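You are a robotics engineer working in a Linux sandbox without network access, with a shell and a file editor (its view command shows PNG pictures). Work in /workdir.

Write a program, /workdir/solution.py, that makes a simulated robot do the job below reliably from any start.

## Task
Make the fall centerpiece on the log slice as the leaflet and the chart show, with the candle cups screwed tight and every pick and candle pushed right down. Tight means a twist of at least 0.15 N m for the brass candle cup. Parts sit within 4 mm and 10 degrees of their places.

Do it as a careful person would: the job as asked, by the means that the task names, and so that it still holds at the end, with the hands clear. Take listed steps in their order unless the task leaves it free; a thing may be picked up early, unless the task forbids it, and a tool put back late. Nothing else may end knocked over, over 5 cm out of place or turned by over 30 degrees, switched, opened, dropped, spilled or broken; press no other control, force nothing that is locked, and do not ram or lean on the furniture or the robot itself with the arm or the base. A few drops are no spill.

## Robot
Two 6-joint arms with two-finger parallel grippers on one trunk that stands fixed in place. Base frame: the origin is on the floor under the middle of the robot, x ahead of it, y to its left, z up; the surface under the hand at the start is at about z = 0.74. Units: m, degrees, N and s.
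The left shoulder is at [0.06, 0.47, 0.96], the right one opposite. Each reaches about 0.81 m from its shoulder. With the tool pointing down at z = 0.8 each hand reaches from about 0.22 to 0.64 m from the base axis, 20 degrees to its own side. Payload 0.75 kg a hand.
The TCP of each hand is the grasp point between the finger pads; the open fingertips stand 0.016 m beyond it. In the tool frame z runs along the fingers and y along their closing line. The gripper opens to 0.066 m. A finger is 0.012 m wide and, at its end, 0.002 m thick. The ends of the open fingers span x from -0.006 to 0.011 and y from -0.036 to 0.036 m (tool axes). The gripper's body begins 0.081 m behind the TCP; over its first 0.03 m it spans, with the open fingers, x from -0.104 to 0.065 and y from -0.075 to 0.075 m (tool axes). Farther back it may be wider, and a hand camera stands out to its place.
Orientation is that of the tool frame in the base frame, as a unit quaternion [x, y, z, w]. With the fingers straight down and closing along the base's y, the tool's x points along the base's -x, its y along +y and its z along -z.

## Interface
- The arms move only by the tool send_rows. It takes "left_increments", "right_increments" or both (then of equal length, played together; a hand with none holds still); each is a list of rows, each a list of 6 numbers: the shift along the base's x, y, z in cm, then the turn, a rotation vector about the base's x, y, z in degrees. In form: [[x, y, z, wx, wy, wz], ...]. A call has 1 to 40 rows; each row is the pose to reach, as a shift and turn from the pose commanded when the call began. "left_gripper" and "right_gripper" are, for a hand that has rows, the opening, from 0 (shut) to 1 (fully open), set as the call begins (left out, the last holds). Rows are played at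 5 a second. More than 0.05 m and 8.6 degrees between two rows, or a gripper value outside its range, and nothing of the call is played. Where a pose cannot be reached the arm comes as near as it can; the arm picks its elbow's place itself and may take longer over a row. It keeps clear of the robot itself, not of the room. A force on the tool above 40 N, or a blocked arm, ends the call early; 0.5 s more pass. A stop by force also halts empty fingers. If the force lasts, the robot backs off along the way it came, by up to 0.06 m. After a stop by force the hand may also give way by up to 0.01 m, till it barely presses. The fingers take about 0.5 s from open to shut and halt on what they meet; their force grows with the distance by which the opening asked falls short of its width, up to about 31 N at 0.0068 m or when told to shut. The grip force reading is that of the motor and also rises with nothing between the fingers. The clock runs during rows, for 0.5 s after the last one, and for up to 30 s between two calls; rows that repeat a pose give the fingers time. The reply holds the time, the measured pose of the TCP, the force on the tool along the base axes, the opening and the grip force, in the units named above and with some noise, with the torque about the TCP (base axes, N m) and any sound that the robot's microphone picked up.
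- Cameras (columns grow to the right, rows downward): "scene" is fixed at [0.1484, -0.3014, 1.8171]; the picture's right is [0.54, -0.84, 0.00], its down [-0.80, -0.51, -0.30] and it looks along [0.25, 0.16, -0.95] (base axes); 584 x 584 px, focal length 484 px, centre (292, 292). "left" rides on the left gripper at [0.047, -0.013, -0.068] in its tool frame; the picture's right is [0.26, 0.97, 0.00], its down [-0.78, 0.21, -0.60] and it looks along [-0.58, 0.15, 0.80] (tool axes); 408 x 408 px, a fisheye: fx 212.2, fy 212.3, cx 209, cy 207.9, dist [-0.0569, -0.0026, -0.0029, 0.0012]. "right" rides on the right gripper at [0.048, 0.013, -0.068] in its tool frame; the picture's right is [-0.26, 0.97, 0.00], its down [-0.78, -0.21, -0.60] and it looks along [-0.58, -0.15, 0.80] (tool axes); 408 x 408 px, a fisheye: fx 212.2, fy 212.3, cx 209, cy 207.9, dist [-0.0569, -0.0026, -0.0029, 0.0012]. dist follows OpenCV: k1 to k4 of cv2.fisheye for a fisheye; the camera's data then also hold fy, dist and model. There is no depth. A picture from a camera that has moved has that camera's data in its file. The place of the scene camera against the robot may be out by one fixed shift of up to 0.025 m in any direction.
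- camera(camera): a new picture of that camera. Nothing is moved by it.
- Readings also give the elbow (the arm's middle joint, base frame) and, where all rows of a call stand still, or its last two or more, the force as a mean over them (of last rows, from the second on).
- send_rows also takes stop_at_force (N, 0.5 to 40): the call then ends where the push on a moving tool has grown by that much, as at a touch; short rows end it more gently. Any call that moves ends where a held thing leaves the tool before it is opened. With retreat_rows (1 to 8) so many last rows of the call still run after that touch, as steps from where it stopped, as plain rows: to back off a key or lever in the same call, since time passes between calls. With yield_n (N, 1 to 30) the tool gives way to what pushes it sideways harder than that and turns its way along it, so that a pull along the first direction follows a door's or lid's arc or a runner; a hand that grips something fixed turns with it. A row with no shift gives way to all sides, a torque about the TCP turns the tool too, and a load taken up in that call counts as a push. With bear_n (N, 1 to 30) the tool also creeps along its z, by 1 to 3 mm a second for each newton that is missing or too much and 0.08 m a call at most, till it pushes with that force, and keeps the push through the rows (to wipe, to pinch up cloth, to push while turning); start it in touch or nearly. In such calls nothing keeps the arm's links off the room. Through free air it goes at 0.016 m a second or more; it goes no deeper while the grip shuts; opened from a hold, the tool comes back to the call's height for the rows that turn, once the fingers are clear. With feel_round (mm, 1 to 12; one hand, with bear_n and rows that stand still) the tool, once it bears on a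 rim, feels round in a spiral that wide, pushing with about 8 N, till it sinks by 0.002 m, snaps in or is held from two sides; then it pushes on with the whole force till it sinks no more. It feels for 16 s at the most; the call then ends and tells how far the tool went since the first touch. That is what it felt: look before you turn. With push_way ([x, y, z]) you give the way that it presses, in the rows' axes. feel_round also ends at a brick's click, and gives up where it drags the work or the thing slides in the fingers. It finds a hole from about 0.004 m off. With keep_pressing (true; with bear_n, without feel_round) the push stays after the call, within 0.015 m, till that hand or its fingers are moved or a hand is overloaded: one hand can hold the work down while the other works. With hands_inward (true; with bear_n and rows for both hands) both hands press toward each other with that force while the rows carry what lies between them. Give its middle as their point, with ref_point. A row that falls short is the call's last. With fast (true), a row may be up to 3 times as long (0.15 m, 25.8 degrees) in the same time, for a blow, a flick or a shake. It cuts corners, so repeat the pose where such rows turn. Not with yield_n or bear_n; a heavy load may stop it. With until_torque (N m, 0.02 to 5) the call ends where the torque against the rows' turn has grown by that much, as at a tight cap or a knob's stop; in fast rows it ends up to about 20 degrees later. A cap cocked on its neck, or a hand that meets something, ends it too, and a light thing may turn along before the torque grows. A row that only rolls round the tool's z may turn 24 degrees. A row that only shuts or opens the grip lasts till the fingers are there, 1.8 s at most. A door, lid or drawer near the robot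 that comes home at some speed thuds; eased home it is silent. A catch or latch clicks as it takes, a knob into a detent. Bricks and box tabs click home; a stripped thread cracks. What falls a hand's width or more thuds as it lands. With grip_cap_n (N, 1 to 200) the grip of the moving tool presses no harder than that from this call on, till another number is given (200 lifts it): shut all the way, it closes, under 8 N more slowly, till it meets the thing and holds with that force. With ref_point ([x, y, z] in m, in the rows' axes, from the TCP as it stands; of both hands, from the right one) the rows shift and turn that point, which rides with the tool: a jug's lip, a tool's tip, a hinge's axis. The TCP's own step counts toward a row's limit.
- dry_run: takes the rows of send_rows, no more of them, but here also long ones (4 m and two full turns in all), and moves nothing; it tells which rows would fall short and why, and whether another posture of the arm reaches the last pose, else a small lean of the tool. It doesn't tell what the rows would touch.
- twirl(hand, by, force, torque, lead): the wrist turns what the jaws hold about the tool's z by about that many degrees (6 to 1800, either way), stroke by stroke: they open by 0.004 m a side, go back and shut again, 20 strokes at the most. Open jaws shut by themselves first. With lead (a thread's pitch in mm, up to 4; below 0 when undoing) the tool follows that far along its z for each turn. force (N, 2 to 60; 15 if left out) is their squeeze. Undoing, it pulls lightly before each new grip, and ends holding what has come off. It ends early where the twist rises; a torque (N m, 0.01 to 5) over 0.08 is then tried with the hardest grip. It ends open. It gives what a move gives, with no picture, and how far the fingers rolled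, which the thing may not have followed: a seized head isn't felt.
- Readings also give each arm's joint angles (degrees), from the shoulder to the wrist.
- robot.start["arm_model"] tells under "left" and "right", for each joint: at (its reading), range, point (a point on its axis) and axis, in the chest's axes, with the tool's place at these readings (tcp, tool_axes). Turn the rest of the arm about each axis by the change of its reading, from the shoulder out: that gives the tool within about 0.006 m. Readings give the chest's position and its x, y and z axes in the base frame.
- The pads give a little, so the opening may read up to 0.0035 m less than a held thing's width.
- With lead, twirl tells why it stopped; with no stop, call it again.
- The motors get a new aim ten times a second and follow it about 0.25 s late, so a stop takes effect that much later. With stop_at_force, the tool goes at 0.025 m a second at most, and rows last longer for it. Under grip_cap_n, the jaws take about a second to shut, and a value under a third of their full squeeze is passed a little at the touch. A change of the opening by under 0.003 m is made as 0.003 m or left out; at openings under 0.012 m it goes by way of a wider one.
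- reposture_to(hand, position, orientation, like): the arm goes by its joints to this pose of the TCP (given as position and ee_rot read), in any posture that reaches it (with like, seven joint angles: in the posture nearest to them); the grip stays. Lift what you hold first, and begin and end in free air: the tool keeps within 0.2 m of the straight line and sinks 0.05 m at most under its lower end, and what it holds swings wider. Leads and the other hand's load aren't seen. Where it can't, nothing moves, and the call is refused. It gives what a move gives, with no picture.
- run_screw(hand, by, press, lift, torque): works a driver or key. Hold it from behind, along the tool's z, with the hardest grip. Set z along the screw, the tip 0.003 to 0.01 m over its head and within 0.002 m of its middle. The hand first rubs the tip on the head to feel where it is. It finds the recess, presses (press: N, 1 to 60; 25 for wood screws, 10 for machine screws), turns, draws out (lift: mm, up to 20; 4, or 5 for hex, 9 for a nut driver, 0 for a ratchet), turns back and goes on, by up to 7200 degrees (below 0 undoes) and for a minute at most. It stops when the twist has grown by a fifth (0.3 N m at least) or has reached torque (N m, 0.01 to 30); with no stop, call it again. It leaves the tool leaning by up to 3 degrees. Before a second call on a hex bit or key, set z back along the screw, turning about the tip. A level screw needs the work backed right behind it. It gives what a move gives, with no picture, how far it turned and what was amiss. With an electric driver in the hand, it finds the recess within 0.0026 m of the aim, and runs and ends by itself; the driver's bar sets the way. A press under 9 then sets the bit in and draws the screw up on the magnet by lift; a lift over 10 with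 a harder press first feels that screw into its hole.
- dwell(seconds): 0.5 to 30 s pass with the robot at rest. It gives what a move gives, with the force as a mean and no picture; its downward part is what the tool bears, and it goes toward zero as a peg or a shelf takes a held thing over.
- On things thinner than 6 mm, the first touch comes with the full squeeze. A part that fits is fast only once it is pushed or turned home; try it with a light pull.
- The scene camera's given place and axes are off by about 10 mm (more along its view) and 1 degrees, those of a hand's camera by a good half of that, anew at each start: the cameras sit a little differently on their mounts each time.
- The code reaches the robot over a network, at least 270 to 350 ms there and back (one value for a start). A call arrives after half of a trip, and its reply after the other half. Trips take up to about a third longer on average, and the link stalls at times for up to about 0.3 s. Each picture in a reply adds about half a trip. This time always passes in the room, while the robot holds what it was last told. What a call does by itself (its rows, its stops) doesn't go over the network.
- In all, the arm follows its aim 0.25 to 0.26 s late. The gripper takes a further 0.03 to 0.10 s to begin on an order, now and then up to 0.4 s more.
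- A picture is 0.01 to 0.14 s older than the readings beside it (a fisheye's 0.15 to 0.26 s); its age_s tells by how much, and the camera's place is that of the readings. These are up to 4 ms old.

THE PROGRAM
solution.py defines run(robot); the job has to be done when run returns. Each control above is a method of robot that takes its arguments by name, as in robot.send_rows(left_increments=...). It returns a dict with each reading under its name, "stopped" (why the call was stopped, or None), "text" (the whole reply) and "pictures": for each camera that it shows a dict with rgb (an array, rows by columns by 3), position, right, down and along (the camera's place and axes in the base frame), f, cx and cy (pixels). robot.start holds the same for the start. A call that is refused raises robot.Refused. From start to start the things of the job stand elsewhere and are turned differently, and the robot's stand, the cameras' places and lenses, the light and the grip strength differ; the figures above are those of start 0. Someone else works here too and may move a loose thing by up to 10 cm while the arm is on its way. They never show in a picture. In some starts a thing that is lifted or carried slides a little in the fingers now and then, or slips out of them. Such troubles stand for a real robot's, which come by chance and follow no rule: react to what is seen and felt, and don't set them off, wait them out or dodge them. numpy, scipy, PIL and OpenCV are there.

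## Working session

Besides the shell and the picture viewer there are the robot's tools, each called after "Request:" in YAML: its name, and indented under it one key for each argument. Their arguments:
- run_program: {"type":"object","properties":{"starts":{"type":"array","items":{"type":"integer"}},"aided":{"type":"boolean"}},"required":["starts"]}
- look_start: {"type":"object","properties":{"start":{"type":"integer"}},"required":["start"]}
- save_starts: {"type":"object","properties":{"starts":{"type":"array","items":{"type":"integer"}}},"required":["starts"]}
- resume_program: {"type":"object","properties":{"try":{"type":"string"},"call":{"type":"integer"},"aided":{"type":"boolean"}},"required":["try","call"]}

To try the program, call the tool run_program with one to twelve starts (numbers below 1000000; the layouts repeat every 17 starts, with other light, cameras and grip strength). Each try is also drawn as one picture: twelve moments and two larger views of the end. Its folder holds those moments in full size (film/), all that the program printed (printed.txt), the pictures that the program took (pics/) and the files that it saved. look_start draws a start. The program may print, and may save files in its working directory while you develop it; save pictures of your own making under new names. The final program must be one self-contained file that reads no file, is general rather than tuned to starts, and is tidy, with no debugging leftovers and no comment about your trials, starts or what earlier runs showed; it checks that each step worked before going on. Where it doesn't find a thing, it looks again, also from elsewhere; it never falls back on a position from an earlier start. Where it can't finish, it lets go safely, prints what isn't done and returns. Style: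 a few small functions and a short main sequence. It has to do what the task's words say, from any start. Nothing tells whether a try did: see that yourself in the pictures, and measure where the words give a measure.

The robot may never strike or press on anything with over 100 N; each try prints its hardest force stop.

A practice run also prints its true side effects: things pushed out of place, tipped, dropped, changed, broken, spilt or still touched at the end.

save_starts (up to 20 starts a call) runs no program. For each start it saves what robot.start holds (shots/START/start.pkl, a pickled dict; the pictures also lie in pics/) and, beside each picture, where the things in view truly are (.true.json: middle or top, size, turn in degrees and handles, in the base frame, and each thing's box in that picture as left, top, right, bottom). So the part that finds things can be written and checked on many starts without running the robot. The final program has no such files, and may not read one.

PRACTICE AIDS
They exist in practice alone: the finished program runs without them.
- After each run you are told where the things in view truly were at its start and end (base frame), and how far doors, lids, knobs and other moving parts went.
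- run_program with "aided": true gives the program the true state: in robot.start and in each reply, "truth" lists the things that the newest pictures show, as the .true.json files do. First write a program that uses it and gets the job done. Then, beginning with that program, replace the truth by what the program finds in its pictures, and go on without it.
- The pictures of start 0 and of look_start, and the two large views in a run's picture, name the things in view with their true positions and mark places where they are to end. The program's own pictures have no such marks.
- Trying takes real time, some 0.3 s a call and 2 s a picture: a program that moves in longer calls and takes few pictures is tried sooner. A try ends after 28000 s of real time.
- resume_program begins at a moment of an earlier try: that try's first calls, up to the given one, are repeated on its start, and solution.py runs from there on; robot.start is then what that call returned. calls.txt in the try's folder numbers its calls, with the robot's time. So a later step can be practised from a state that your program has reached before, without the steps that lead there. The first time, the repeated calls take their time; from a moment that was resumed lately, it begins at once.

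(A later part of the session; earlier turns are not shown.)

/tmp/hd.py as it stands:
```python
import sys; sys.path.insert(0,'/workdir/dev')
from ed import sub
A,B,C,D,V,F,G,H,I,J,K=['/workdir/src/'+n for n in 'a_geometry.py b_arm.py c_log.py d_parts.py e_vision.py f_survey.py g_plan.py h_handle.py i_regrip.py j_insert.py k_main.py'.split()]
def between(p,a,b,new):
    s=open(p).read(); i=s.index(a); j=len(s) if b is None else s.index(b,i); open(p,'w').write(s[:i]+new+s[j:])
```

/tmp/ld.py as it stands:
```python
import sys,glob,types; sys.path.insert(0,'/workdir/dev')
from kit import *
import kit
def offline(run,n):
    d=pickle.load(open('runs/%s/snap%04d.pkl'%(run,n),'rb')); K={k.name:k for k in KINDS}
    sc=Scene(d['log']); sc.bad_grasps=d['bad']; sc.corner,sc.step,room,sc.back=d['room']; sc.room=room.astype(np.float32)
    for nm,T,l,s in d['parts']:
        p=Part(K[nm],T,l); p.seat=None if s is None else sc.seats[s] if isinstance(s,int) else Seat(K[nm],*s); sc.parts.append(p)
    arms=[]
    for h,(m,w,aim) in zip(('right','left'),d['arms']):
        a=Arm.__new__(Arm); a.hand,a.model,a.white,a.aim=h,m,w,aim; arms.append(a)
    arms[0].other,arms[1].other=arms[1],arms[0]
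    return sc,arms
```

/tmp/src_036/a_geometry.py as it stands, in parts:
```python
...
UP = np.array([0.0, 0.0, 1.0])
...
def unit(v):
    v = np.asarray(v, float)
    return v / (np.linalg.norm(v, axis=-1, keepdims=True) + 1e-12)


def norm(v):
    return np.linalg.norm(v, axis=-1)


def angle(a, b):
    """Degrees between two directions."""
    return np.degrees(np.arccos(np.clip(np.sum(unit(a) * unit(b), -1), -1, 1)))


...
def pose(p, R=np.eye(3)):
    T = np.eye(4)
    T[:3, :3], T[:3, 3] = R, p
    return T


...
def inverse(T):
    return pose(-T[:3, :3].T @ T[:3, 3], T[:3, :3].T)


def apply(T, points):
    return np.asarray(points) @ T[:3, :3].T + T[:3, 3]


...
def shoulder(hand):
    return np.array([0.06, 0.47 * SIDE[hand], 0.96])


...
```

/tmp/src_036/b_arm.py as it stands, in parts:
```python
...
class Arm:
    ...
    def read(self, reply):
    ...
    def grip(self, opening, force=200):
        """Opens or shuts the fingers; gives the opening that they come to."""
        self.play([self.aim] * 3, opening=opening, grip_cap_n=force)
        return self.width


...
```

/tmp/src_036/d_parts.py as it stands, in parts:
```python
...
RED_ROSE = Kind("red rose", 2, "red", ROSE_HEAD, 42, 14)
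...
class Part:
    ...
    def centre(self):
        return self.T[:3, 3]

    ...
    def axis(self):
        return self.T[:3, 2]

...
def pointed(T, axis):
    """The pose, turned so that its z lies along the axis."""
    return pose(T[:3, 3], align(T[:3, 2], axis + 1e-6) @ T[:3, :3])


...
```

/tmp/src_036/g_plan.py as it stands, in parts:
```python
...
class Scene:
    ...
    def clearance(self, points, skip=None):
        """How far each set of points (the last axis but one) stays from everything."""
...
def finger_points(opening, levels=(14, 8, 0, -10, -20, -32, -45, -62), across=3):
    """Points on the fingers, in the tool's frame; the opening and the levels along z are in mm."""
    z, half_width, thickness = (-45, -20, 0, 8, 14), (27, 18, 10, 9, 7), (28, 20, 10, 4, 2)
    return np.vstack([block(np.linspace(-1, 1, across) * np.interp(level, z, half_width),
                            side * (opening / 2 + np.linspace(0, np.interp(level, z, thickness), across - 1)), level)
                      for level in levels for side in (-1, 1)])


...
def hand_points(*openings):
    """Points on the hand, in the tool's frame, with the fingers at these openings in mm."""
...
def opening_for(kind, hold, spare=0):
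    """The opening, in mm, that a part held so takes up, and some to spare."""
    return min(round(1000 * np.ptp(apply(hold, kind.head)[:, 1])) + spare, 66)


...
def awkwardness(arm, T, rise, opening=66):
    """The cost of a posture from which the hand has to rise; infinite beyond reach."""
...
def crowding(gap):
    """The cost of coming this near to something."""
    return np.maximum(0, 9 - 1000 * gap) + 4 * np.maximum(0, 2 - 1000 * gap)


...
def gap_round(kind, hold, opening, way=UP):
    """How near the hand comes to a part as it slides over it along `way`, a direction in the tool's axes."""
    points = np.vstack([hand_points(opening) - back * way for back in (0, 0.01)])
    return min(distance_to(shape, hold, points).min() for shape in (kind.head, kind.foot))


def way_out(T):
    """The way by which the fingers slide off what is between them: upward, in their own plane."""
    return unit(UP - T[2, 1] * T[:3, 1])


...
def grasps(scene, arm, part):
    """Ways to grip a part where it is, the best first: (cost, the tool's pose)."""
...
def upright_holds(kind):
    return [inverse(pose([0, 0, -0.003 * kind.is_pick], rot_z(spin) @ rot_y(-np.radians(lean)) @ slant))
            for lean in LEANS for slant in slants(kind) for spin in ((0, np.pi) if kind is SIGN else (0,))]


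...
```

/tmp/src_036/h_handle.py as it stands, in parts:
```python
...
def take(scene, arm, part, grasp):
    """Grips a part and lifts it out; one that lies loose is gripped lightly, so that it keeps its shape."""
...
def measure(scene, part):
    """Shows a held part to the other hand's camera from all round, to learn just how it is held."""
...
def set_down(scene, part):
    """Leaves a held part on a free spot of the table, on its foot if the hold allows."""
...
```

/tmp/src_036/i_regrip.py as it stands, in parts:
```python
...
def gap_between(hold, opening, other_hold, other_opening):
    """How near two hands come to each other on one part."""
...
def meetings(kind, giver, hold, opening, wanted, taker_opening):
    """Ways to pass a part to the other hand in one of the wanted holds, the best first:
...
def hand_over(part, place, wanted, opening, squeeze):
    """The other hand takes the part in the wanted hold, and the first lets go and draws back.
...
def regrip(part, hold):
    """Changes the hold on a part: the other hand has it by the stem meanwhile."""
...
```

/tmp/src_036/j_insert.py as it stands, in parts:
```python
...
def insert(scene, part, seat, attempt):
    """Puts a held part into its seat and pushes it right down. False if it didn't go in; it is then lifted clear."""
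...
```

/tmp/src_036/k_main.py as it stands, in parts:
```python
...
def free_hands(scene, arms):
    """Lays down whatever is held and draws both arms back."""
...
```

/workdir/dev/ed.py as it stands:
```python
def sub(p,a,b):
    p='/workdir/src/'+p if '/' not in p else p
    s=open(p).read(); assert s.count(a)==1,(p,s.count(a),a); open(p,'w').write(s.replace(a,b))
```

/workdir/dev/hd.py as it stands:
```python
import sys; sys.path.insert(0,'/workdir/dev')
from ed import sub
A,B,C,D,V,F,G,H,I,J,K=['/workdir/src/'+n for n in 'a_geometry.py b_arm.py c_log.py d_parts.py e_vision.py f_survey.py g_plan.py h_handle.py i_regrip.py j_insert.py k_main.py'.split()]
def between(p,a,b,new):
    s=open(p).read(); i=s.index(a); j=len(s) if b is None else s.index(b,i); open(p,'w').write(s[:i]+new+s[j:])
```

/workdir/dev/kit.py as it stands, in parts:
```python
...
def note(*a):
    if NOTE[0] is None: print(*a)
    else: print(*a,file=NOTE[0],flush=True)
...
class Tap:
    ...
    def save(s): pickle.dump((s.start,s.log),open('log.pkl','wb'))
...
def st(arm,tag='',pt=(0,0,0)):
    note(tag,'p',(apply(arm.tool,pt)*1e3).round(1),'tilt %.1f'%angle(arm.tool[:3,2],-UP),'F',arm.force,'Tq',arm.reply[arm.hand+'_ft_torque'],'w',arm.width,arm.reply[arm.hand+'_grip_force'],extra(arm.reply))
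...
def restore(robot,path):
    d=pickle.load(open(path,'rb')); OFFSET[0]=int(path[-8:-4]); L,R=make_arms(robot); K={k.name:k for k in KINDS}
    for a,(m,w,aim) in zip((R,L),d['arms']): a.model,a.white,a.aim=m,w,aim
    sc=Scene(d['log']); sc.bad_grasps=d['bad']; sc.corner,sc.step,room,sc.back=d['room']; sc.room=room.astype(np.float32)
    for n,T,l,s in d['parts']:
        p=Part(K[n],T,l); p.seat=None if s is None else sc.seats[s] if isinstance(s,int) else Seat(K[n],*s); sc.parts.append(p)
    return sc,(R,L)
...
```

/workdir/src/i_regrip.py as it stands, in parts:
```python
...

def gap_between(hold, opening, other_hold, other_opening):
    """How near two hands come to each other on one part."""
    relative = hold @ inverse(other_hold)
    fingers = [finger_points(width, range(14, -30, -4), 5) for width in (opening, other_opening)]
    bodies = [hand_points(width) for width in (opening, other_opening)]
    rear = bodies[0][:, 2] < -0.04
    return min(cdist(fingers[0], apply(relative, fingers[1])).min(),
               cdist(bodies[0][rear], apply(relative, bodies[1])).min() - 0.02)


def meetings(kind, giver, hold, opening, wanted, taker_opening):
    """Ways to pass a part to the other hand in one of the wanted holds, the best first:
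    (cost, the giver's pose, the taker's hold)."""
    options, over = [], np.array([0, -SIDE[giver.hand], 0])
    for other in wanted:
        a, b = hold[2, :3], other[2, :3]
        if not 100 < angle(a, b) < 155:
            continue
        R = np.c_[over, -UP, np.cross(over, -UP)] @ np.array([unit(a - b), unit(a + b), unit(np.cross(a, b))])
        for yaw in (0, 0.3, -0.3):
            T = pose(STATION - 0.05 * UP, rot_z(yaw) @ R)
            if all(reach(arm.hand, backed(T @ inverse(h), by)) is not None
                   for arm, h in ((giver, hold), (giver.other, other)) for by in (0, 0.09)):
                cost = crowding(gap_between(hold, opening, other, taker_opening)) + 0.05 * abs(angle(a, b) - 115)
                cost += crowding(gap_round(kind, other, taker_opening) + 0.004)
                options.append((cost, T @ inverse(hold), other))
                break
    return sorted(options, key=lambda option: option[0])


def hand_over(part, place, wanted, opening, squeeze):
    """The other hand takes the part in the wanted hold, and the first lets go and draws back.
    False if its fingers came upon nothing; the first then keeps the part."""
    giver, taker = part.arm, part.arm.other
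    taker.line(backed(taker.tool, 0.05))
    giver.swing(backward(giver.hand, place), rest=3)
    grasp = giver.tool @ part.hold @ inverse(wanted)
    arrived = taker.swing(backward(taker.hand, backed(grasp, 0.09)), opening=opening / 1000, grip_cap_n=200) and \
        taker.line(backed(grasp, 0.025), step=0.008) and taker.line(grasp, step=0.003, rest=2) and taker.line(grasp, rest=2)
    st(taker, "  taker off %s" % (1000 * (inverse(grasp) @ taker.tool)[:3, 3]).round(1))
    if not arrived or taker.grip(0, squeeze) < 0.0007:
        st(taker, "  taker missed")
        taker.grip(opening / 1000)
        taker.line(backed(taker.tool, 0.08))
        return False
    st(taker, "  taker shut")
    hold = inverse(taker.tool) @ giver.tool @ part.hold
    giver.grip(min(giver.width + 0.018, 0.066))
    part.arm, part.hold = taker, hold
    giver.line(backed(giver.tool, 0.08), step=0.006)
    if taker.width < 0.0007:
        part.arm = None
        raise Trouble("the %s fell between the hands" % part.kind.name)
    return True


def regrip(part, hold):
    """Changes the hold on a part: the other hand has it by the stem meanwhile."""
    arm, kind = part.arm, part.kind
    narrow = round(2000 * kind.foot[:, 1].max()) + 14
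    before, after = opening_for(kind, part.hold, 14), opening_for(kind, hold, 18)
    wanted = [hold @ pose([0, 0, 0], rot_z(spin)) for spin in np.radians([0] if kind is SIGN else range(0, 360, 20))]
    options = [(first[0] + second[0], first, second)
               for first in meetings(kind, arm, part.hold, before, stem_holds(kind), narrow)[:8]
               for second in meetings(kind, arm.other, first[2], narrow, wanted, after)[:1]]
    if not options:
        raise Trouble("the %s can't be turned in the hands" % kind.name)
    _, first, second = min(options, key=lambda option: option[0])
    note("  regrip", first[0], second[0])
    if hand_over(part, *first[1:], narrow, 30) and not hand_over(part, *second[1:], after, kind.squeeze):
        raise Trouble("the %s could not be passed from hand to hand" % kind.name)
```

```bash
cd /workdir && cat > /tmp/t17.py <<'E'
__name__='x'
exec(open('/tmp/s5.py').read())
for run in sys.argv[1:]:
  n=int(sorted(glob.glob('runs/%s/snap*.pkl'%run))[0][-8:-4]); sc,arms=offline(run,n)
  for part in sc.parts:
    if part.tilt<50 or part.kind is not RED_ROSE: continue
    arm=min(arms,key=lambda a:norm(part.centre-shoulder(a.hand)))
    print(run,part.kind.name,part.centre.round(3),part.axis.round(2))
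    g=grasps(sc,arm,part); seen=set()
    for c,T in g:
        hold=inverse(T)@part.T; s=round(abs(np.degrees(np.arcsin(hold[1,2])))/15)
        if s in seen or s>3: continue
        seen.add(s); op=opening_for(part.kind,hold,18)
        P=apply(T,hand_points(op,opening_for(part.kind,hold))); gaps=sc.clearance(P[:,None],part); 
        print('   s%d cost %.1f lean %.0f aw %.1f clear %.1f at %s round %.1f'%(15*s,c,angle(T[:3,2],-UP),awkwardness(arm,T,0.04,op),1000*gaps.min(),(1000*P[gaps.argmin()]).round(),1000*gap_round(part.kind,hold,op,-way_out(T)@T[:3,:3])),'z %.0f'%(1000*T[2,3]))
E
python3 /tmp/t17.py 036_start114 036_start129 036_start123 036_start130
```

```text
036_start114 red rose [0.478 0.39  0.759] [-0.86  0.34 -0.37]
   s45 cost 10.6 lean 0 aw 0.0 clear 7.0 at [455. 372. 748.] round 6.2 z 762
   s30 cost 38.4 lean 21 aw 2.1 clear -3.0 at [458. 367. 751.] round 7.2 z 762
036_start114 red rose [ 0.605 -0.459  0.754] [-0.88  0.23 -0.41]
   s45 cost 16.5 lean 7 aw 0.7 clear 7.0 at [ 641. -436.  769.] round 3.8 z 757
   s15 cost 33.8 lean 7 aw 0.7 clear -3.0 at [ 617. -417.  756.] round 8.4 z 757
   s30 cost 36.2 lean 0 aw 0.0 clear -3.0 at [ 634. -430.  757.] round 7.7 z 757
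   s0 cost 57.0 lean 0 aw 0.0 clear -8.0 at [ 606. -416.  757.] round 9.0 z 757
036_start129 red rose [ 0.602 -0.539  0.755] [ 0.97 -0.21 -0.16]
   s30 cost 6.9 lean 0 aw 0.0 clear 7.0 at [ 621. -569.  750.] round 6.9 z 758
   s0 cost 8.7 lean 27 aw 6.7 clear 7.0 at [ 615. -507.  746.] round 9.0 z 758
   s15 cost 9.7 lean 27 aw 6.4 clear 7.0 at [ 613. -507.  749.] round 8.0 z 758
   s45 cost 9.8 lean 0 aw 0.0 clear 9.2 at [ 581. -519.  744.] round 5.9 z 758
036_start123 red rose [ 0.577 -0.553  0.755] [ 0.57 -0.79 -0.23]
   s45 cost 12.8 lean 7 aw 0.7 clear 6.4 at [ 536. -562.  780.] round 6.0 z 758
   s30 cost 38.1 lean 14 aw 1.4 clear -3.0 at [ 618. -549.  758.] round 7.1 z 758
036_start123 red rose [0.397 0.215 0.757] [-0.44  0.83 -0.33]
   s0 cost 2.0 lean 0 aw 0.0 clear 7.0 at [424. 237. 746.] round 9.0 z 760
   s15 cost 3.2 lean 0 aw 0.0 clear 7.0 at [429. 233. 752.] round 7.9 z 760
   s30 cost 5.2 lean 7 aw 0.7 clear 10.0 at [386. 186. 745.] round 7.1 z 760
   s45 cost 8.9 lean 0 aw 0.0 clear 10.1 at [405. 192. 770.] round 6.2 z 760
036_start130 red rose [0.268 0.381 0.758] [ 0.75 -0.62 -0.25]
   s0 cost 1.4 lean 7 aw 1.4 clear 11.1 at [252. 353. 746.] round 9.0 z 761
   s15 cost 2.5 lean 7 aw 1.3 clear 11.1 at [260. 351. 746.] round 7.9 z 761
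   s30 cost 6.0 lean 7 aw 1.3 clear 11.1 at [268. 350. 746.] round 7.3 z 761
   s45 cost 10.8 lean 14 aw 1.4 clear 10.5 at [296. 381. 746.] round 6.1 z 761
036_start130 red rose [ 0.435 -0.525  0.757] [ 0.78  0.59 -0.22]
   s0 cost 2.0 lean 0 aw 0.0 clear 7.0 at [ 406. -501.  752.] round 9.0 z 760
   s15 cost 3.3 lean 0 aw 0.0 clear 7.0 at [ 412. -498.  746.] round 8.4 z 760
   s30 cost 4.8 lean 0 aw 0.0 clear 9.1 at [ 422. -492.  752.] round 6.9 z 760
   s45 cost 9.5 lean 0 aw 0.0 clear 11.3 at [ 438. -553.  746.] round 5.9 z 760
```

```bash
cd /workdir && python3 /tmp/picn.py 036_start129 1053 1055 1057 1059 1061; cat /tmp/picn.py; cat mont.py
```

```text
runs/036_start129/pics/1117_left.png runs/036_start129/pics/1119_left.png runs/036_start129/pics/1121_left.png runs/036_start129/pics/1123_left.png runs/036_start129/pics/1125_left.png import sys,pickle,glob,os
# picture file for the last camera call of a hand before call N
run=sys.argv[1]; s,lg=pickle.load(open('runs/%s/log.pkl'%run,'rb'))
fs=sorted([f for f in glob.glob('runs/%s/pics/*.png'%run) if not os.path.basename(f).startswith('000')],key=lambda f:int(os.path.basename(f).split('_')[0]))
cams=[i+1 for i,c in enumerate(lg) if c[0]=='camera']
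if len(fs)!=len(cams): print(len(fs),len(cams),file=sys.stderr)
for a in sys.argv[2:]:
    n,back=(a.split(':')+['0'])[:2]
    k=max(i for i,c in enumerate(cams) if c<=int(n))-int(back); print(fs[k],end=' ')
import sys,cv2,numpy as np
def mont(files,out,cols=3,scale=1.5):
    ims=[cv2.imread(f) if isinstance(f,str) else f for f in files]
    h=int(ims[0].shape[0]*scale); w=int(ims[0].shape[1]*scale)
    rows=(len(ims)+cols-1)//cols
    W=np.zeros((rows*h,cols*w,3),np.uint8)
    for i,im in enumerate(ims):
        t=cv2.resize(im,(w,h),interpolation=cv2.INTER_CUBIC if scale>=1 else cv2.INTER_AREA)
        if isinstance(files[i],str): cv2.putText(t,files[i].split('/')[-1][:-4],(3,14),0,0.5,(0,255,255),1)
        W[i//cols*h:(i//cols+1)*h,i%cols*w:(i%cols+1)*w]=t
    cv2.imwrite(out,W)
if __name__=='__main__':
    mont(sys.argv[3:],'/tmp/m.png',int(sys.argv[1]),float(sys.argv[2]))
```

```bash
cd /workdir && python3 - <<'E'
import cv2,numpy as np
fs=['runs/036_start129/pics/%d_left.png'%n for n in (1117,1119,1121,1123,1125)]
ims=[cv2.resize(cv2.imread(f)[90:290,105:305],(300,300),interpolation=cv2.INTER_CUBIC) for f in fs]
cv2.imwrite('/tmp/m.png',np.hstack(ims))
E
```

```text
(no output)
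```

View /tmp/m.png

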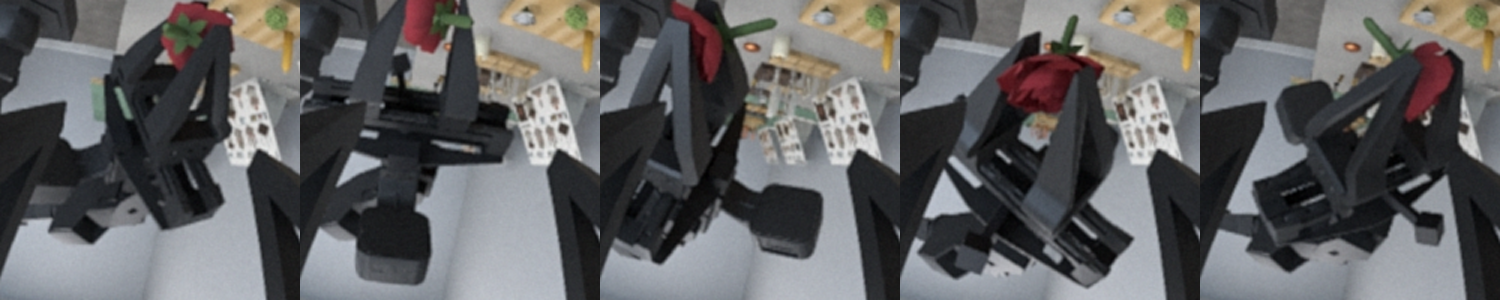

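```bash
cd /workdir && python3 - <<'E'
exec(open('/workdir/dev/hd.py').read())
between(I,'def gap_between(','def meetings(','''def gap_between(hold, openings, other_hold, other_opening):
    """How near two hands come to each other on one part, while the first goes through these openings."""
    relative = hold @ inverse(other_hold)
    fingers = [np.vstack([finger_points(width, range(14, -30, -4), 5) for width in widths])
               for widths in (openings, [other_opening])]
    body, other_body = hand_points(max(openings)), hand_points(other_opening)
    return min(cdist(fingers[0], apply(relative, fingers[1])).min(),
               cdist(body[body[:, 2] < -0.04], apply(relative, other_body)).min() - 0.02)


''')
sub(I,'def meetings(kind, giver, hold, opening, wanted, taker_opening):','def meetings(kind, giver, hold, openings, wanted, taker_opening):')
sub(I,'gap_between(hold, opening, other, taker_opening))','gap_between(hold, openings, other, taker_opening))')
sub(I,'''                cost += crowding(gap_round(kind, other, taker_opening) + 0.004)
''','''                cost += crowding(gap_round(kind, other, taker_opening) + 0.004)
                cost += 3 * (1 - (hold[1, :3] @ other[1, :3]) ** 2)  # a soft part is best squeezed one way by both
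''')
sub(I,'def hand_over(part, place, wanted, opening, squeeze):','def hand_over(part, place, wanted, opening):')
sub(I,'''    giver, taker = part.arm, part.arm.other
''','''    giver, taker, squeeze = part.arm, part.arm.other, part.kind.squeeze
''')
sub(I,'taker.grip(0, squeeze) < 0.0007:','not 0.0007 < taker.grip(0, squeeze) < opening / 1000 - 0.01:')
sub(I,'came upon nothing;','did not come upon it;')
sub(I,'''    hold = inverse(taker.tool)''','''    giver.grip(0, 4)  # a soft part takes its new shape while both hands still have it
    taker.grip(0, squeeze)
    st(taker, "  settled giver %.4f" % giver.width)
    hold = inverse(taker.tool)''')
sub(I,'''    before, after = opening_for(kind, part.hold, 14), opening_for(kind, hold, 18)
''','''    before, after = np.minimum(1000 * arm.width + np.array([0, 12, 28]), 66), opening_for(kind, hold, 18)
''')
sub(I,'first[2], narrow, wanted','first[2], [narrow], wanted')
sub(I,'narrow, 30) and not hand_over(part, *second[1:], after, kind.squeeze):','narrow) and not hand_over(part, *second[1:], after):')
E
cat > solution.py <<'E'
import sys,os; sys.path.insert(0,'/workdir/dev')
from kit import *
import kit,traceback
def run(robot):
    robot=Tap(robot); s=os.getcwd().split('start')[-1]
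    sc,arms=restore(robot,sorted(glob.glob('/workdir/runs/036_start%s/snap*.pkl'%s))[0])
    for a in arms: a.aim=a.at_rest
    rng=np.random.default_rng(int(s))
    parts=sorted([p for p in sc.parts if p.kind.squeeze==14],key=lambda p:-p.tilt); t0=time.time()
    try:
      for part in parts:
        if time.time()-t0>900: break
        try:
            arm=min(arms,key=lambda a:norm(part.centre-shoulder(a.hand)))
            take(sc,arm,part,grasps(sc,arm,part)[0][1])
            for i in range(4):
                measure(sc,part)
                if i%2==0 and part.hold[2,2]<0.7: hold=upright_holds(part.kind)[5*rng.integers(3,10)]
                else:
                    y=rng.uniform(-0.8,0.8); z=rng.uniform(0.1,0.45); hold=pointed(pose([0,0,0]),unit([rng.choice([-1,1])*np.sqrt(max(1-y*y-z*z,0.02)),y,z]))
                try: regrip(part,hold)
                except Trouble as e:
                    note('TROUBLE',e); print(e)
                    if not part.arm: break
                if part.hold[2,2]<0.7 and part.arm.width>0.01: part.arm.grip(0,7)
            if part.arm: set_down(sc,part)
        except Trouble as e: note('TROUBLE',e); print(e); free_hands(sc,arms)
    except Exception: print(traceback.format_exc()[-600:])
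    robot.save()
E
```

```text
(no output)
```

```bash
cd /workdir && grep -n "creep\|stroke to\|TROUBLE\|screw\|DONE candle cup" runs/036_start116/notes.txt | sed -E 's/ p \[.*F / F /; s/Tq \[[^]]*\]//; s/ +/ /g' | cut -c1-130 | head -64
```

```text
21: screw right 20 0.00011459665254114654
25: stroke to 114 twist 0.04 F [-5.2 -5.3 1.7] w 0.0273 21.0 
27: stroke to 228 twist 0.04 F [6.2 4.7 0.2] w 0.027 21.0 
29: stroke to 342 twist 0.04 F [4.4 4.8 5.7] w 0.0278 20.8 
31: stroke to 456 twist 0.04 F [0.5 1.1 0.1] w 0.027 21.8 
33: stroke to 570 twist 0.08 F [-3. -3.1 0.5] w 0.0273 20.8 
35: stroke to 684 twist 0.06 F [-8. -6.8 0.2] w 0.0275 21.3 
37: stroke to 798 twist 0.10 F [-1.4 -1.5 6.5] w 0.0275 21.7 
39: stroke to 912 twist 0.04 F [-3.1 -3. 0.6] w 0.027 20.9 
41: stroke to 1026 twist 0.06 F [-2.1 -1.8 1. ] w 0.0273 21.0 
44: stroke to 1080 twist -0.11 F [-3.4 -3. -3.2] w 0.0275 21.2 stopped in row 10 (right hand): the torque grew by the amount asked
45: screw right 20 0.00011459665254114654
49: creep [0.15 0.1 0.1 0.11 0.13 0.1 0.15 0.21] F [ 6.7 6. -0.2] w 0.0258 19.6 
50: screw right 20 0.00011459665254114654
55: stroke to 18 twist -0.24 F [-3.9 -2.7 -3. ] w 0.027 21.7 stopped in row 4 (right hand): the torque grew by the amount asked; t
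56: screw right 20 0.00011459665254114654
60: creep [ 0.17 0.11 0.11 0.07 0.07 0.09 -0.08 0.01] F [-3.9 -2.2 0. ] w 0.027 19.8 
61: screw right 40 0.00011459665254114654
66: stroke to 12 twist -0.17 F [-3.6 -4.5 1.6] w 0.0273 20.2 stopped in row 3 (right hand): the torque grew by the amount asked; t
67: screw right 20 0.00011459665254114654
71: creep [ 0.11 0.15 0.15 0.01 0.03 -0.01 0.05 0.11] F [-5.7 -3.6 -3. ] w 0.027 21.0 
72:TROUBLE the candle cup does not get tight
77: screw right 40 0.00011459665254114654
82: stroke to 12 twist -0.17 F [-4.4 -3.5 -1.7] w 0.027 19.6 stopped in row 3 (right hand): the torque grew by the amount asked; t
83: screw right 40 0.00011459665254114654
87: creep [0.14 0.12 0.17 0.11 0.16 0.08 0.08 0.05] F [-3.9 -4.2 -2.5] w 0.0273 21.1 
88: screw right 40 0.00011459665254114654
93: stroke to 18 twist -0.12 F [-4.6 -3.1 -2.1] w 0.0273 20.0 stopped in row 4 (right hand): the torque grew by the amount asked; 
94: screw right 40 0.00011459665254114654
98: creep [0.08 0.16 0.12 0.16 0.15 0.13 0.09 0.19] F [-0.1 -0.5 3.6] w 0.0273 21.8 
99: screw right 20 0.00011459665254114654
104: stroke to 18 twist -0.25 F [-3.8 -3.1 -2.8] w 0.027 20.8 stopped in row 5 (right hand): the torque grew by the amount asked; 
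105: screw right 40 0.00011459665254114654
109: creep [0.15 0.18 0.14 0.15 0.15 0.13 0.13 0.11] F [-5.2 -5.8 0. ] w 0.0273 20.8 
110:TROUBLE the candle cup does not get tight
115: screw right 40 0.00011459665254114654
120: stroke to 12 twist -0.22 F [-3.2 -3. -1.3] w 0.027 21.1 stopped in row 4 (right hand): the torque grew by the amount asked; t
121: screw right 40 0.00011459665254114654
125: creep [0.2 0.12 0.15 0.12 0.1 0.13 0.07 0.08] F [2.6 1.3 3.7] w 0.0273 20.7 
126: screw right 40 0.00011459665254114654
131: stroke to 18 twist -0.17 F [1.5 0.8 0.1] w 0.0273 20.7 stopped in row 5 (right hand): the torque grew by the amount asked; th
132: screw right 40 0.00011459665254114654
136: creep [0.14 0.17 0.15 0.16 0.09 0.07 0.13 0.13] F [3.7 2. 4.2] w 0.0275 21.0 
137: screw right 20 0.00011459665254114654
142: stroke to 6 twist -0.09 F [-4.2 -2.5 -0.4] w 0.0273 21.6 stopped in row 3 (right hand): the torque grew by the amount asked; 
143: screw right 40 0.00011459665254114654
147: creep [0.13 0.16 0.19 0.13 0.12 0.11 0.15 0.05] F [-5.1 -4.5 -5. ] w 0.0273 21.4 
148:TROUBLE the candle cup does not get tight
153: screw right 40 0.00011459665254114654
158: stroke to 18 twist -0.12 F [-4.7 -3.4 0.5] w 0.0273 21.1 stopped in row 5 (right hand): the torque grew by the amount asked; 
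159: screw right 40 0.00011459665254114654
163: creep [0.19 0.14 0.15 0.16 0.14 0.11 0.04 0.09] F [-4.1 -1.4 -0.1] w 0.0273 20.6 
164: screw right 40 0.00011459665254114654
169: stroke to 18 twist -0.14 F [-3.8 -1.6 -0.4] w 0.0275 21.4 stopped in row 5 (right hand): the torque grew by the amount asked;
170: screw right 40 0.00011459665254114654
174: creep [0.14 0.15 0.15 0.12 0.09 0.14 0.14 0.16] F [-5.6 -2.9 0.6] w 0.0273 21.2 
175: screw right 40 0.00011459665254114654
180: stroke to 18 twist -0.18 F [-2.5 -1.7 -0.8] w 0.0275 20.8 stopped in row 5 (right hand): the torque grew by the amount asked;
181: screw right 40 0.00011459665254114654
185: creep [0.19 0.16 0.16 0.12 0.1 0.16 0.07 0.1 ] F [1.6 4. 2.9] w 0.0273 20.5 
186:TROUBLE the candle cup does not get tight
191: screw right 40 0.00011459665254114654
196: stroke to 18 twist -0.10 F [-4.7 -3.1 -0.5] w 0.0275 21.0 stopped in row 5 (right hand): the torque grew by the amount asked;
197: screw right 40 0.00011459665254114654
```

Request:
run_program:
  starts: [114,123,129,116]

```text
start 114: the program ran to its end; ended at 1061 s after 370 calls; force stops 0; side effects: none; picture: runs/037_start114/film.png
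truly, at the start (base frame, m): drilled log slice middle [0.486, -0.033, 0.76], turned -96.0 degrees; green hydrangea pick middle [0.55, -0.248, 0.783], turned -90.0 degrees; orange pumpkin pick middle [0.55, -0.32, 0.782], turned -43.0 degrees; red rose pick middle [0.586, -0.451, 0.753], turned -117.0 degrees; pine cone pick middle [0.477, -0.246, 0.787], turned 51.0 degrees; orange pumpkin pick middle [0.478, -0.392, 0.782], turned 98.0 degrees; white rose pick middle [0.48, -0.321, 0.777], turned 145.0 degrees; white rose pick middle [0.48, 0.198, 0.777], turned -168.0 degrees; orange pumpkin pick middle [0.554, 0.401, 0.774], turned -114.0 degrees; pine cone pick middle [0.55, 0.197, 0.787], turned -74.0 degrees; red rose pick middle [0.458, 0.398, 0.754], turned 156.0 degrees; orange pumpkin pick middle [0.478, 0.27, 0.782], turned 20.0 degrees; green hydrangea pick middle [0.55, 0.27, 0.783], turned 67.0 degrees; little chalk sign middle [0.621, 0.27, 0.782], turned -90.0 degrees; yellow taper candle middle [0.622, -0.32, 0.807], turned -90.0 degrees; yellow taper candle middle [0.622, 0.198, 0.807], turned -90.0 degrees
truly, at the end (base frame, m): drilled log slice middle [0.486, -0.033, 0.76], turned -96.0 degrees; green hydrangea pick middle [0.55, -0.248, 0.783], turned -90.0 degrees; orange pumpkin pick middle [0.55, -0.32, 0.782], turned -43.0 degrees; red rose pick middle [0.389, -0.502, 0.752], turned -55.0 degrees; pine cone pick middle [0.477, -0.246, 0.787], turned 51.0 degrees; orange pumpkin pick middle [0.478, -0.392, 0.782], turned 98.0 degrees; white rose pick middle [0.48, -0.321, 0.777], turned 145.0 degrees; white rose pick middle [0.48, 0.198, 0.777], turned -168.0 degrees; orange pumpkin pick middle [0.554, 0.401, 0.774], turned -114.0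 degrees; pine cone pick middle [0.55, 0.197, 0.787], turned -74.0 degrees; red rose pick middle [0.326, 0.396, 0.753], turned -97.0 degrees; orange pumpkin pick middle [0.478, 0.27, 0.782], turned 20.0 degrees; green hydrangea pick middle [0.55, 0.27, 0.783], turned 67.0 degrees; little chalk sign middle [0.621, 0.27, 0.782], turned -90.0 degrees; yellow taper candle middle [0.622, -0.32, 0.807], turned -90.0 degrees; yellow taper candle middle [0.622, 0.198, 0.807], turned -90.0 degrees

start 123: the program ran to its end; ended at 1100 s after 381 calls; force stops 0; side effects: cp red2 on the floor; picture: runs/037_start123/film.png
truly, at the start (base frame, m): drilled log slice middle [0.459, -0.132, 0.76], turned -89.0 degrees; green hydrangea pick middle [0.55, -0.348, 0.783], turned -90.0 degrees; orange pumpkin pick middle [0.55, -0.42, 0.782], turned -43.0 degrees; red rose pick middle [0.59, -0.559, 0.753], turned -17.0 degrees; pine cone pick middle [0.477, -0.347, 0.787], turned 51.0 degrees; orange pumpkin pick middle [0.542, -0.583, 0.774], turned -23.0 degrees; white rose pick middle [0.479, -0.421, 0.777], turned 145.0 degrees; white rose pick middle [0.48, 0.098, 0.777], turned -168.0 degrees; orange pumpkin pick middle [0.596, 0.302, 0.774], turned 39.0 degrees; pine cone pick middle [0.55, 0.097, 0.787], turned -74.0 degrees; red rose pick middle [0.387, 0.231, 0.753], turned 152.0 degrees; orange pumpkin pick middle [0.429, 0.187, 0.757], turned -21.0 degrees; green hydrangea pick middle [0.55, 0.17, 0.783], turned 67.0 degrees; little chalk sign middle [0.621, 0.17, 0.782], turned -90.0 degrees; yellow taper candle middle [0.622, -0.42, 0.807], turned -90.0 degrees; yellow taper candle middle [0.622, 0.098, 0.807], turned -90.0 degrees
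truly, at the end (base frame, m): drilled log slice middle [0.459, -0.132, 0.76], turned -89.0 degrees; green hydrangea pick middle [0.55, -0.348, 0.783], turned -90.0 degrees; orange pumpkin pick middle [0.55, -0.42, 0.782], turned -43.0 degrees; red rose pick middle [0.386, -0.622, 0.755], turned 133.0 degrees; pine cone pick middle [0.477, -0.347, 0.787], turned 51.0 degrees; white rose pick middle [0.479, -0.421, 0.777], turned 145.0 degrees; white rose pick middle [0.48, 0.098, 0.777], turned -168.0 degrees; orange pumpkin pick middle [0.596, 0.302, 0.774], turned 39.0 degrees; pine cone pick middle [0.55, 0.097, 0.787], turned -74.0 degrees; red rose pick middle [0.36, 0.7, 0.012], turned 107.0 degrees; orange pumpkin pick middle [0.429, 0.187, 0.757], turned -21.0 degrees; green hydrangea pick middle [0.55, 0.17, 0.783], turned 67.0 degrees; little chalk sign middle [0.621, 0.17, 0.782], turned -90.0 degrees; yellow taper candle middle [0.622, -0.42, 0.807], turned -90.0 degrees; yellow taper candle middle [0.622, 0.098, 0.807], turned -90.0 degrees; yellow taper candle middle [0.622, 0.242, 0.807], turned -90.0 degrees

start 129: the program ran to its end; ended at 1419 s after 516 calls; force stops 0; side effects: cp green1 on the floor; picture: runs/037_start129/film.png
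truly, at the start (base frame, m): drilled log slice middle [0.484, -0.074, 0.76], turned -89.0 degrees; green hydrangea pick middle [0.55, -0.298, 0.783], turned -90.0 degrees; orange pumpkin pick middle [0.55, -0.37, 0.782], turned -43.0 degrees; red rose pick middle [0.622, -0.535, 0.753], turned 64.0 degrees; pine cone pick middle [0.43, -0.234, 0.769], turned 124.0 degrees; orange pumpkin pick middle [0.463, -0.475, 0.774], turned -105.0 degrees; white rose pick middle [0.48, -0.371, 0.777], turned 145.0 degrees; white rose pick middle [0.48, 0.148, 0.777], turned -168.0 degrees; orange pumpkin pick middle [0.559, 0.326, 0.774], turned -152.0 degrees; pine cone pick middle [0.55, 0.147, 0.787], turned -74.0 degrees; red rose pick middle [0.476, 0.293, 0.777], turned -27.0 degrees; orange pumpkin pick middle [0.478, 0.22, 0.782], turned 20.0 degrees; green hydrangea pick middle [0.55, 0.22, 0.783], turned 67.0 degrees; little chalk sign middle [0.621, 0.22, 0.782], turned -90.0 degrees; yellow taper candle middle [0.622, -0.37, 0.807], turned -90.0 degrees; yellow taper candle middle [0.622, 0.148, 0.807], turned -90.0 degrees
truly, at the end (base frame, m): drilled log slice middle [0.484, -0.074, 0.76], turned -89.0 degrees; green hydrangea pick middle [0.016, -0.702, 0.02], turned -16.0 degrees; orange pumpkin pick middle [0.55, -0.37, 0.782], turned -43.0 degrees; red rose pick middle [0.342, -0.538, 0.753], turned -131.0 degrees; pine cone pick middle [0.43, -0.234, 0.769], turned 124.0 degrees; orange pumpkin pick middle [0.463, -0.475, 0.774], turned -105.0 degrees; white rose pick middle [0.48, -0.371, 0.777], turned 145.0 degrees; white rose pick middle [0.48, 0.148, 0.777], turned -168.0 degrees; orange pumpkin pick middle [0.559, 0.326, 0.774], turned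 -152.0 degrees; pine cone pick middle [0.55, 0.147, 0.787], turned -74.0 degrees; red rose pick middle [0.476, 0.293, 0.777], turned -27.0 degrees; orange pumpkin pick middle [0.478, 0.22, 0.782], turned 20.0 degrees; green hydrangea pick middle [0.343, 0.345, 0.761], turned 53.0 degrees; little chalk sign middle [0.621, 0.22, 0.782], turned -90.0 degrees; yellow taper candle middle [0.622, -0.37, 0.807], turned -90.0 degrees; yellow taper candle middle [0.622, 0.148, 0.807], turned -90.0 degrees

start 116: the program ran to its end; ended at 1061 s after 376 calls; force stops 0; side effects: none; picture: runs/037_start116/film.png
truly, at the start (base frame, m): drilled log slice middle [0.461, -0.077, 0.76], turned -89.0 degrees; green hydrangea pick middle [0.55, -0.298, 0.783], turned -90.0 degrees; orange pumpkin pick middle [0.55, -0.37, 0.782], turned -43.0 degrees; red rose pick middle [0.613, -0.575, 0.753], turned -119.0 degrees; pine cone pick middle [0.477, -0.296, 0.787], turned 51.0 degrees; orange pumpkin pick middle [0.475, -0.493, 0.774], turned -123.0 degrees; white rose pick middle [0.48, -0.371, 0.777], turned 145.0 degrees; white rose pick middle [0.444, 0.152, 0.769], turned -89.0 degrees; orange pumpkin pick middle [0.549, 0.368, 0.774], turned 15.0 degrees; pine cone pick middle [0.55, 0.147, 0.787], turned -74.0 degrees; red rose pick middle [0.363, 0.342, 0.753], turned 53.0 degrees; orange pumpkin pick middle [0.425, 0.22, 0.774], turned 28.0 degrees; green hydrangea pick middle [0.55, 0.22, 0.783], turned 67.0 degrees; little chalk sign middle [0.621, 0.22, 0.782], turned -90.0 degrees; yellow taper candle middle [0.622, -0.37, 0.807], turned -90.0 degrees; yellow taper candle middle [0.622, 0.148, 0.807], turned -90.0 degrees
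truly, at the end (base frame, m): drilled log slice middle [0.461, -0.077, 0.76], turned -89.0 degrees; green hydrangea pick middle [0.55, -0.298, 0.783], turned -90.0 degrees; orange pumpkin pick middle [0.55, -0.37, 0.782], turned -43.0 degrees; red rose pick middle [0.325, -0.562, 0.753], turned -80.0 degrees; pine cone pick middle [0.477, -0.296, 0.787], turned 51.0 degrees; orange pumpkin pick middle [0.475, -0.493, 0.774], turned -123.0 degrees; white rose pick middle [0.48, -0.371, 0.777], turned 145.0 degrees; white rose pick middle [0.444, 0.152, 0.769], turned -89.0 degrees; orange pumpkin pick middle [0.549, 0.368, 0.774], turned 15.0 degrees; pine cone pick middle [0.55, 0.147, 0.787], turned -74.0 degrees; red rose pick middle [0.31, 0.329, 0.752], turned 95.0 degrees; orange pumpkin pick middle [0.425, 0.22, 0.774], turned 28.0 degrees; green hydrangea pick middle [0.55, 0.22, 0.783], turned 67.0 degrees; little chalk sign middle [0.621, 0.22, 0.782], turned -90.0 degrees; yellow taper candle middle [0.622, -0.37, 0.807], turned -90.0 degrees; yellow taper candle middle [0.622, 0.148, 0.807], turned -90.0 degrees
```

```bash
cd /workdir && cat > /tmp/ho.py <<'E'
import pickle,sys,glob
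for run in sorted(glob.glob('/workdir/runs/%s_*'%sys.argv[1])):
    s,lg=pickle.load(open(run+'/log.pkl','rb')); n=0
    for i,(nm,k,r) in enumerate(lg[:-5]):
        if nm!='send_rows': continue
        for h,o in (('left','right'),('right','left')):
            if k.get(h+'_gripper')==0 and lg[i+1][1].get(o+'_gripper',1)==0 and lg[i+1][1].get('grip_cap_n',9)<5 and r[h+'_position'][2]>0.9:
                f=lambda r:'%.1f/%.0f,%.1f/%.0f'%(1e3*r[h+'_gripper_width'],r[h+'_grip_force'],1e3*r[o+'_gripper_width'],r[o+'_grip_force'])
                n+=1; bad=lg[i+4][2][h+'_gripper_width']<0.0007 or any(lg[i+j][2]['stopped'] for j in range(5))
                if bad or len(sys.argv)>2: print(run[-3:],i+1,h[0],' '.join(f(lg[i+j][2])+'!'*bool(lg[i+j][2]['stopped']) for j in range(-1,5)),'BAD'*bad)
    print(run[-3:],n,'hand-overs')
E
python3 /tmp/ho.py 037 all | awk 'NR<9 || /BAD|hand-overs/'; grep -n "TROUBLE\|missed\|stopped" runs/037_*/notes.txt | cut -c1-170
```

```text
114 34 r 17.9/0,27.2/5 3.4/14,34.2/8 3.1/14,34.7/4 3.1/14,34.7/4 3.4/14,52.6/0 2.5/12,52.6/0 
114 45 l 63.6/0,2.8/13 21.6/12,2.2/12 22.4/15,2.5/5 22.4/14,2.5/5 23.0/16,20.7/0 23.0/17,20.7/0 
114 72 r 18.2/0,22.7/16 2.0/14,20.2/15 2.2/15,21.8/6 2.2/15,21.8/5 2.2/15,39.8/0 2.2/15,39.8/0 
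114 83 l 58.8/0,2.2/16 32.8/12,2.5/16 25.2/10,4.2/6 22.4/12,4.5/6 20.2/12,22.4/0 20.2/11,22.4/0 
114 111 r 18.2/0,21.0/10 2.5/12,33.6/10 2.2/13,35.6/5 2.2/13,35.6/6 2.5/13,53.5/0 2.5/13,53.5/0 
114 122 l 63.6/0,2.5/14 24.1/13,2.2/13 24.6/15,2.8/5 24.6/16,2.8/5 26.0/16,21.0/0 26.0/16,21.0/0 
114 148 r 17.9/0,25.8/16 2.0/14,22.7/14 2.2/16,24.4/5 2.2/15,24.4/5 2.2/15,42.3/0 2.2/15,42.3/0 
114 161 l 63.3/0,2.2/16 21.8/13,2.2/15 22.1/13,3.1/6 21.8/14,3.1/6 22.4/16,21.0/0 22.4/15,21.0/0 
114 295 l 17.6/0,26.0/9 2.0/14,20.7/7! 2.2/15,21.6/5 2.2/15,21.6/5 2.2/16,39.5/0 2.2/15,39.5/0 BAD
114 16 hand-overs
116 16 hand-overs
123 224 r 18.2/0,29.9/5 2.1/14,22.4/1! 2.1/13,20.3/4 2.1/14,20.3/5 2.3/15,38.2/0 2.3/14,38.2/0 BAD
123 304 r 17.9/0,22.9/9 1.8/14,19.2/6! 2.1/14,20.3/6 2.1/14,20.3/5 2.3/15,38.5/0 2.3/15,38.5/0 BAD
123 16 hand-overs
129 493 l 59.4/0,2.1/14 35.4/11,2.1/16 26.4/10,3.9/5 21.9/12,0.0/25! 21.0/12,18.0/0 21.0/12,18.0/0 BAD
129 20 hand-overs
runs/037_start114/notes.txt:69:   [295 stopped: stopped in row 3 (right hand): the held thing left the tool; the commanded pose is now the measured one]
runs/037_start114/notes.txt:70:  taker shut p [ 332.4   28.4 1019.5] tilt 73.8 F [-1.   1.5  0.4] Tq [0.02, 0.02, -0.01] w 0.002 14.3 stopped in row 3 (right hand): the h
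runs/037_start123/notes.txt:51:   [224 stopped: stopped in row 3 (left hand): the held thing left the tool; the commanded pose is now the measured one]
runs/037_start123/notes.txt:52:  taker shut p [ 325.1  -29.  1015.3] tilt 73.1 F [ 0.4  1.7 -0.3] Tq [0.03, -0.04, -0.03] w 0.0021 14.4 stopped in row 3 (left hand): the 
runs/037_start123/notes.txt:70:   [304 stopped: stopped in row 3 (left hand): the held thing left the tool; the commanded pose is now the measured one]
runs/037_start123/notes.txt:71:  taker shut p [ 317.7  -28.6 1014.7] tilt 72.1 F [-1.   0.   0.6] Tq [0.03, 0.11, 0.06] w 0.0018 14.0 stopped in row 3 (left hand): the he
runs/037_start129/notes.txt:69:  taker missed p [325.2  48.9 987.9] tilt 57.9 F [ 1.  -0.7  1.4] Tq [0.0, 0.04, 0.04] w 0.0138 12.6 
runs/037_start129/notes.txt:74:  taker missed p [324.5  44.6 985.4] tilt 57.2 F [ 1.7  3.2 -0.2] Tq [0.05, -0.07, 0.09] w 0.0138 12.8 
runs/037_start129/notes.txt:115:   [495 stopped: stopped in row 3 (right hand): the held thing left the tool; the commanded pose is now the measured one]
runs/037_start129/notes.txt:116:  settled giver 0.0000 p [328.8  -1.  986.9] tilt 61.5 F [ 1.  -1.8 -0.4] Tq [-0.03, -0.04, -0.02] w 0.0219 12.0 stopped in row 3 (right h
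```

```bash
cd /workdir && python3 - <<'E'
import pickle,glob
for run in ('037_start123','037_start129'):
    s,lg=pickle.load(open('runs/%s/log.pkl'%run,'rb'))
    for i,(n,k,r) in enumerate(lg):
        for h in ('left','right'):
            if k.get(h+'_gripper',0)>0 and r[h+'_position'][2]<0.85 and len(k[h+'_increments'])==3: print(run,i+1,h,r[h+'_position'],r[h+'_gripper_width'])
        if 'heard' in r['text']: print('   ',i+1,[l for l in r['text'].split('\n') if 'heard' in l])
E
python3 mont.py 2 0.9 start0/pics/000_scene.png runs/037_start129/pics/000_scene.png
```

```text
037_start123 186 right [0.3753, -0.6095, 0.7565] 0.051
037_start123 380 left [0.3156, 0.2716, 0.7655] 0.0536
    380 ['heard: thud']
037_start129 183 right [0.3539, -0.5533, 0.7578] 0.0519
037_start129 330 right [0.346, -0.5556, 0.7987] 0.0507
    330 ['heard: thud, thud']
037_start129 515 left [0.3381, 0.3517, 0.7582] 0.051
```

View /tmp/m.png

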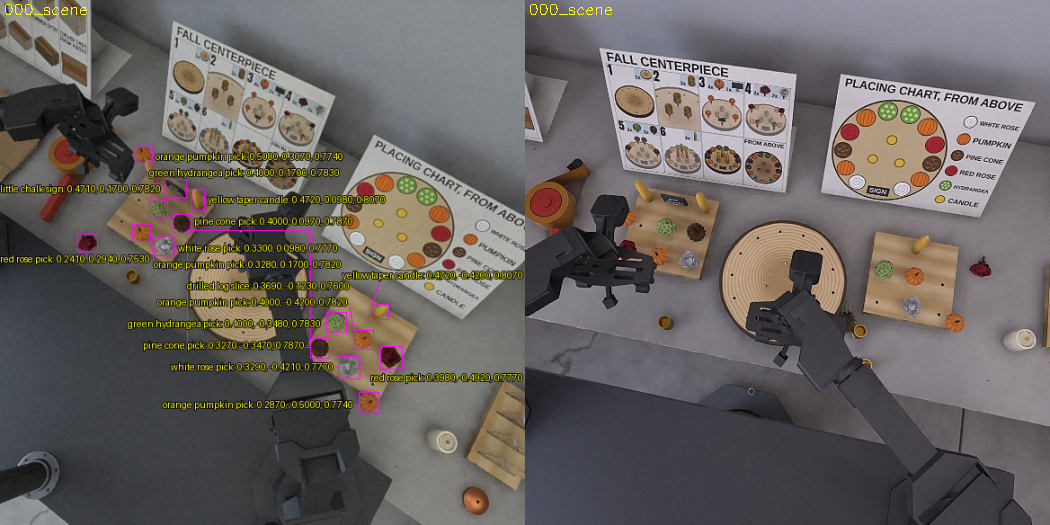

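```bash
cd /workdir && sed -n 56,78p runs/037_start129/notes.txt | sed -E 's/Tq \[[^]]*\]//; s/ +/ /g' | cut -c1-150; ls runs/037_start129/patch* | wc -l; cat /tmp/pv.py
```

```text
 slack 5.2 mm
 hold: likeness 0.74 centre [ -8.7 -14.8 -1.6] tip [ 9.3 28.3 3.3] axis [0.382 0.918 0.106]
 regrip 16.979421877826177 1.3410114484513684
 taker off [-5.1 3. -3.1] p [ 357.4 33.3 1016.8] tilt 52.5 F [-0.3 5.5 1.1] w 0.0183 0.0 
 taker shut p [ 356.9 31.6 1017.1] tilt 52.6 F [-0.3 3.7 2.2] w 0.0033 12.6 
 settled giver 0.0294 p [ 357.4 32. 1016.7] tilt 52.5 F [1.2 5.7 2.6] w 0.003 12.4 
 taker off [-0.2 -0.3 0.9] p [331.2 -6.9 978.3] tilt 68.9 F [-2. -2.6 0.4] w 0.0597 0.1 
 taker shut p [327.3 -3.5 980.2] tilt 69.3 F [-1.6 0.1 0.8] w 0.0204 11.6 
 settled giver 0.0030 p [325.9 -2.3 980.4] tilt 69.2 F [-0.9 0.4 1.9] w 0.0201 12.6 
 slack 1.5 mm
 hold: likeness 0.39 centre [ 6.7 5.9 -9.9] tip [28.8 -0.4 31.2] axis [ 0.469 -0.134 0.873]
 regrip 0.12509292635461847 3.666006383750752
 taker off [ 4.5 -0.8 0.8] p [324.8 48.6 988.4] tilt 58.0 F [0.4 1.6 0.6] w 0.018 0.2 
 taker missed p [325.2 48.9 987.9] tilt 57.9 F [ 1. -0.7 1.4] w 0.0138 12.6 
 slack 1.2 mm
 hold: likeness 0.40 centre [ 6.7 8.2 -11.7] tip [21.6 -2.2 31.6] axis [ 0.317 -0.222 0.922]
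 regrip 0.4984586872773296 3.1002179982499527
 taker off [-0.5 -3.9 -0.9] p [323.4 44.9 983.2] tilt 57.1 F [ 0.1 2.1 -0.8] w 0.0186 2.9 
 taker missed p [324.5 44.6 985.4] tilt 57.2 F [ 1.7 3.2 -0.2] w 0.0138 12.8 
 there: likeness 0.97 change [0.7 0. 0.2]
 at part p [553.2 214.5 800.2] tilt 0.2 F [-3.6 1.7 0.1] w 0.0618 0.1 
 gripped p [554.2 213.8 799.8] tilt 0.6 F [-0.1 -0.2 3.1] w 0.0276 9.3 
 lifted p [552.2 215.3 833.7] tilt 0.0 F [ 1.9 -0.4 -0.3] w 0.0231 12.4 
12
import sys; sys.path.insert(0,'/workdir/dev')
from kit import *
ims=[]
for f in sys.argv[1:]:
    ps,k,h=load_patches(f)
    try: h2=fit_hold(ps,k,h)
    except Trouble as e: print(e); h2=h
    ims+=[patch_image(p,[apply(h2,k.foot),apply(h2,k.head),apply(h2,solid((1000*k.tip[2],2.5)))],220) for p in ps]
sheet(ims,5)
```

```bash
cd /workdir && python3 /tmp/pv.py runs/037_start129/patch06.pkl runs/037_start129/patch07.pkl
```

```text
   slack 5.2 mm
  hold: likeness 0.74 centre [ -8.7 -14.8  -1.6] tip [ 9.3 28.3  3.3] axis [0.382 0.918 0.106]
   slack 1.5 mm
  hold: likeness 0.39 centre [ 6.7  5.9 -9.9] tip [28.8 -0.4 31.2] axis [ 0.469 -0.134  0.873]
```

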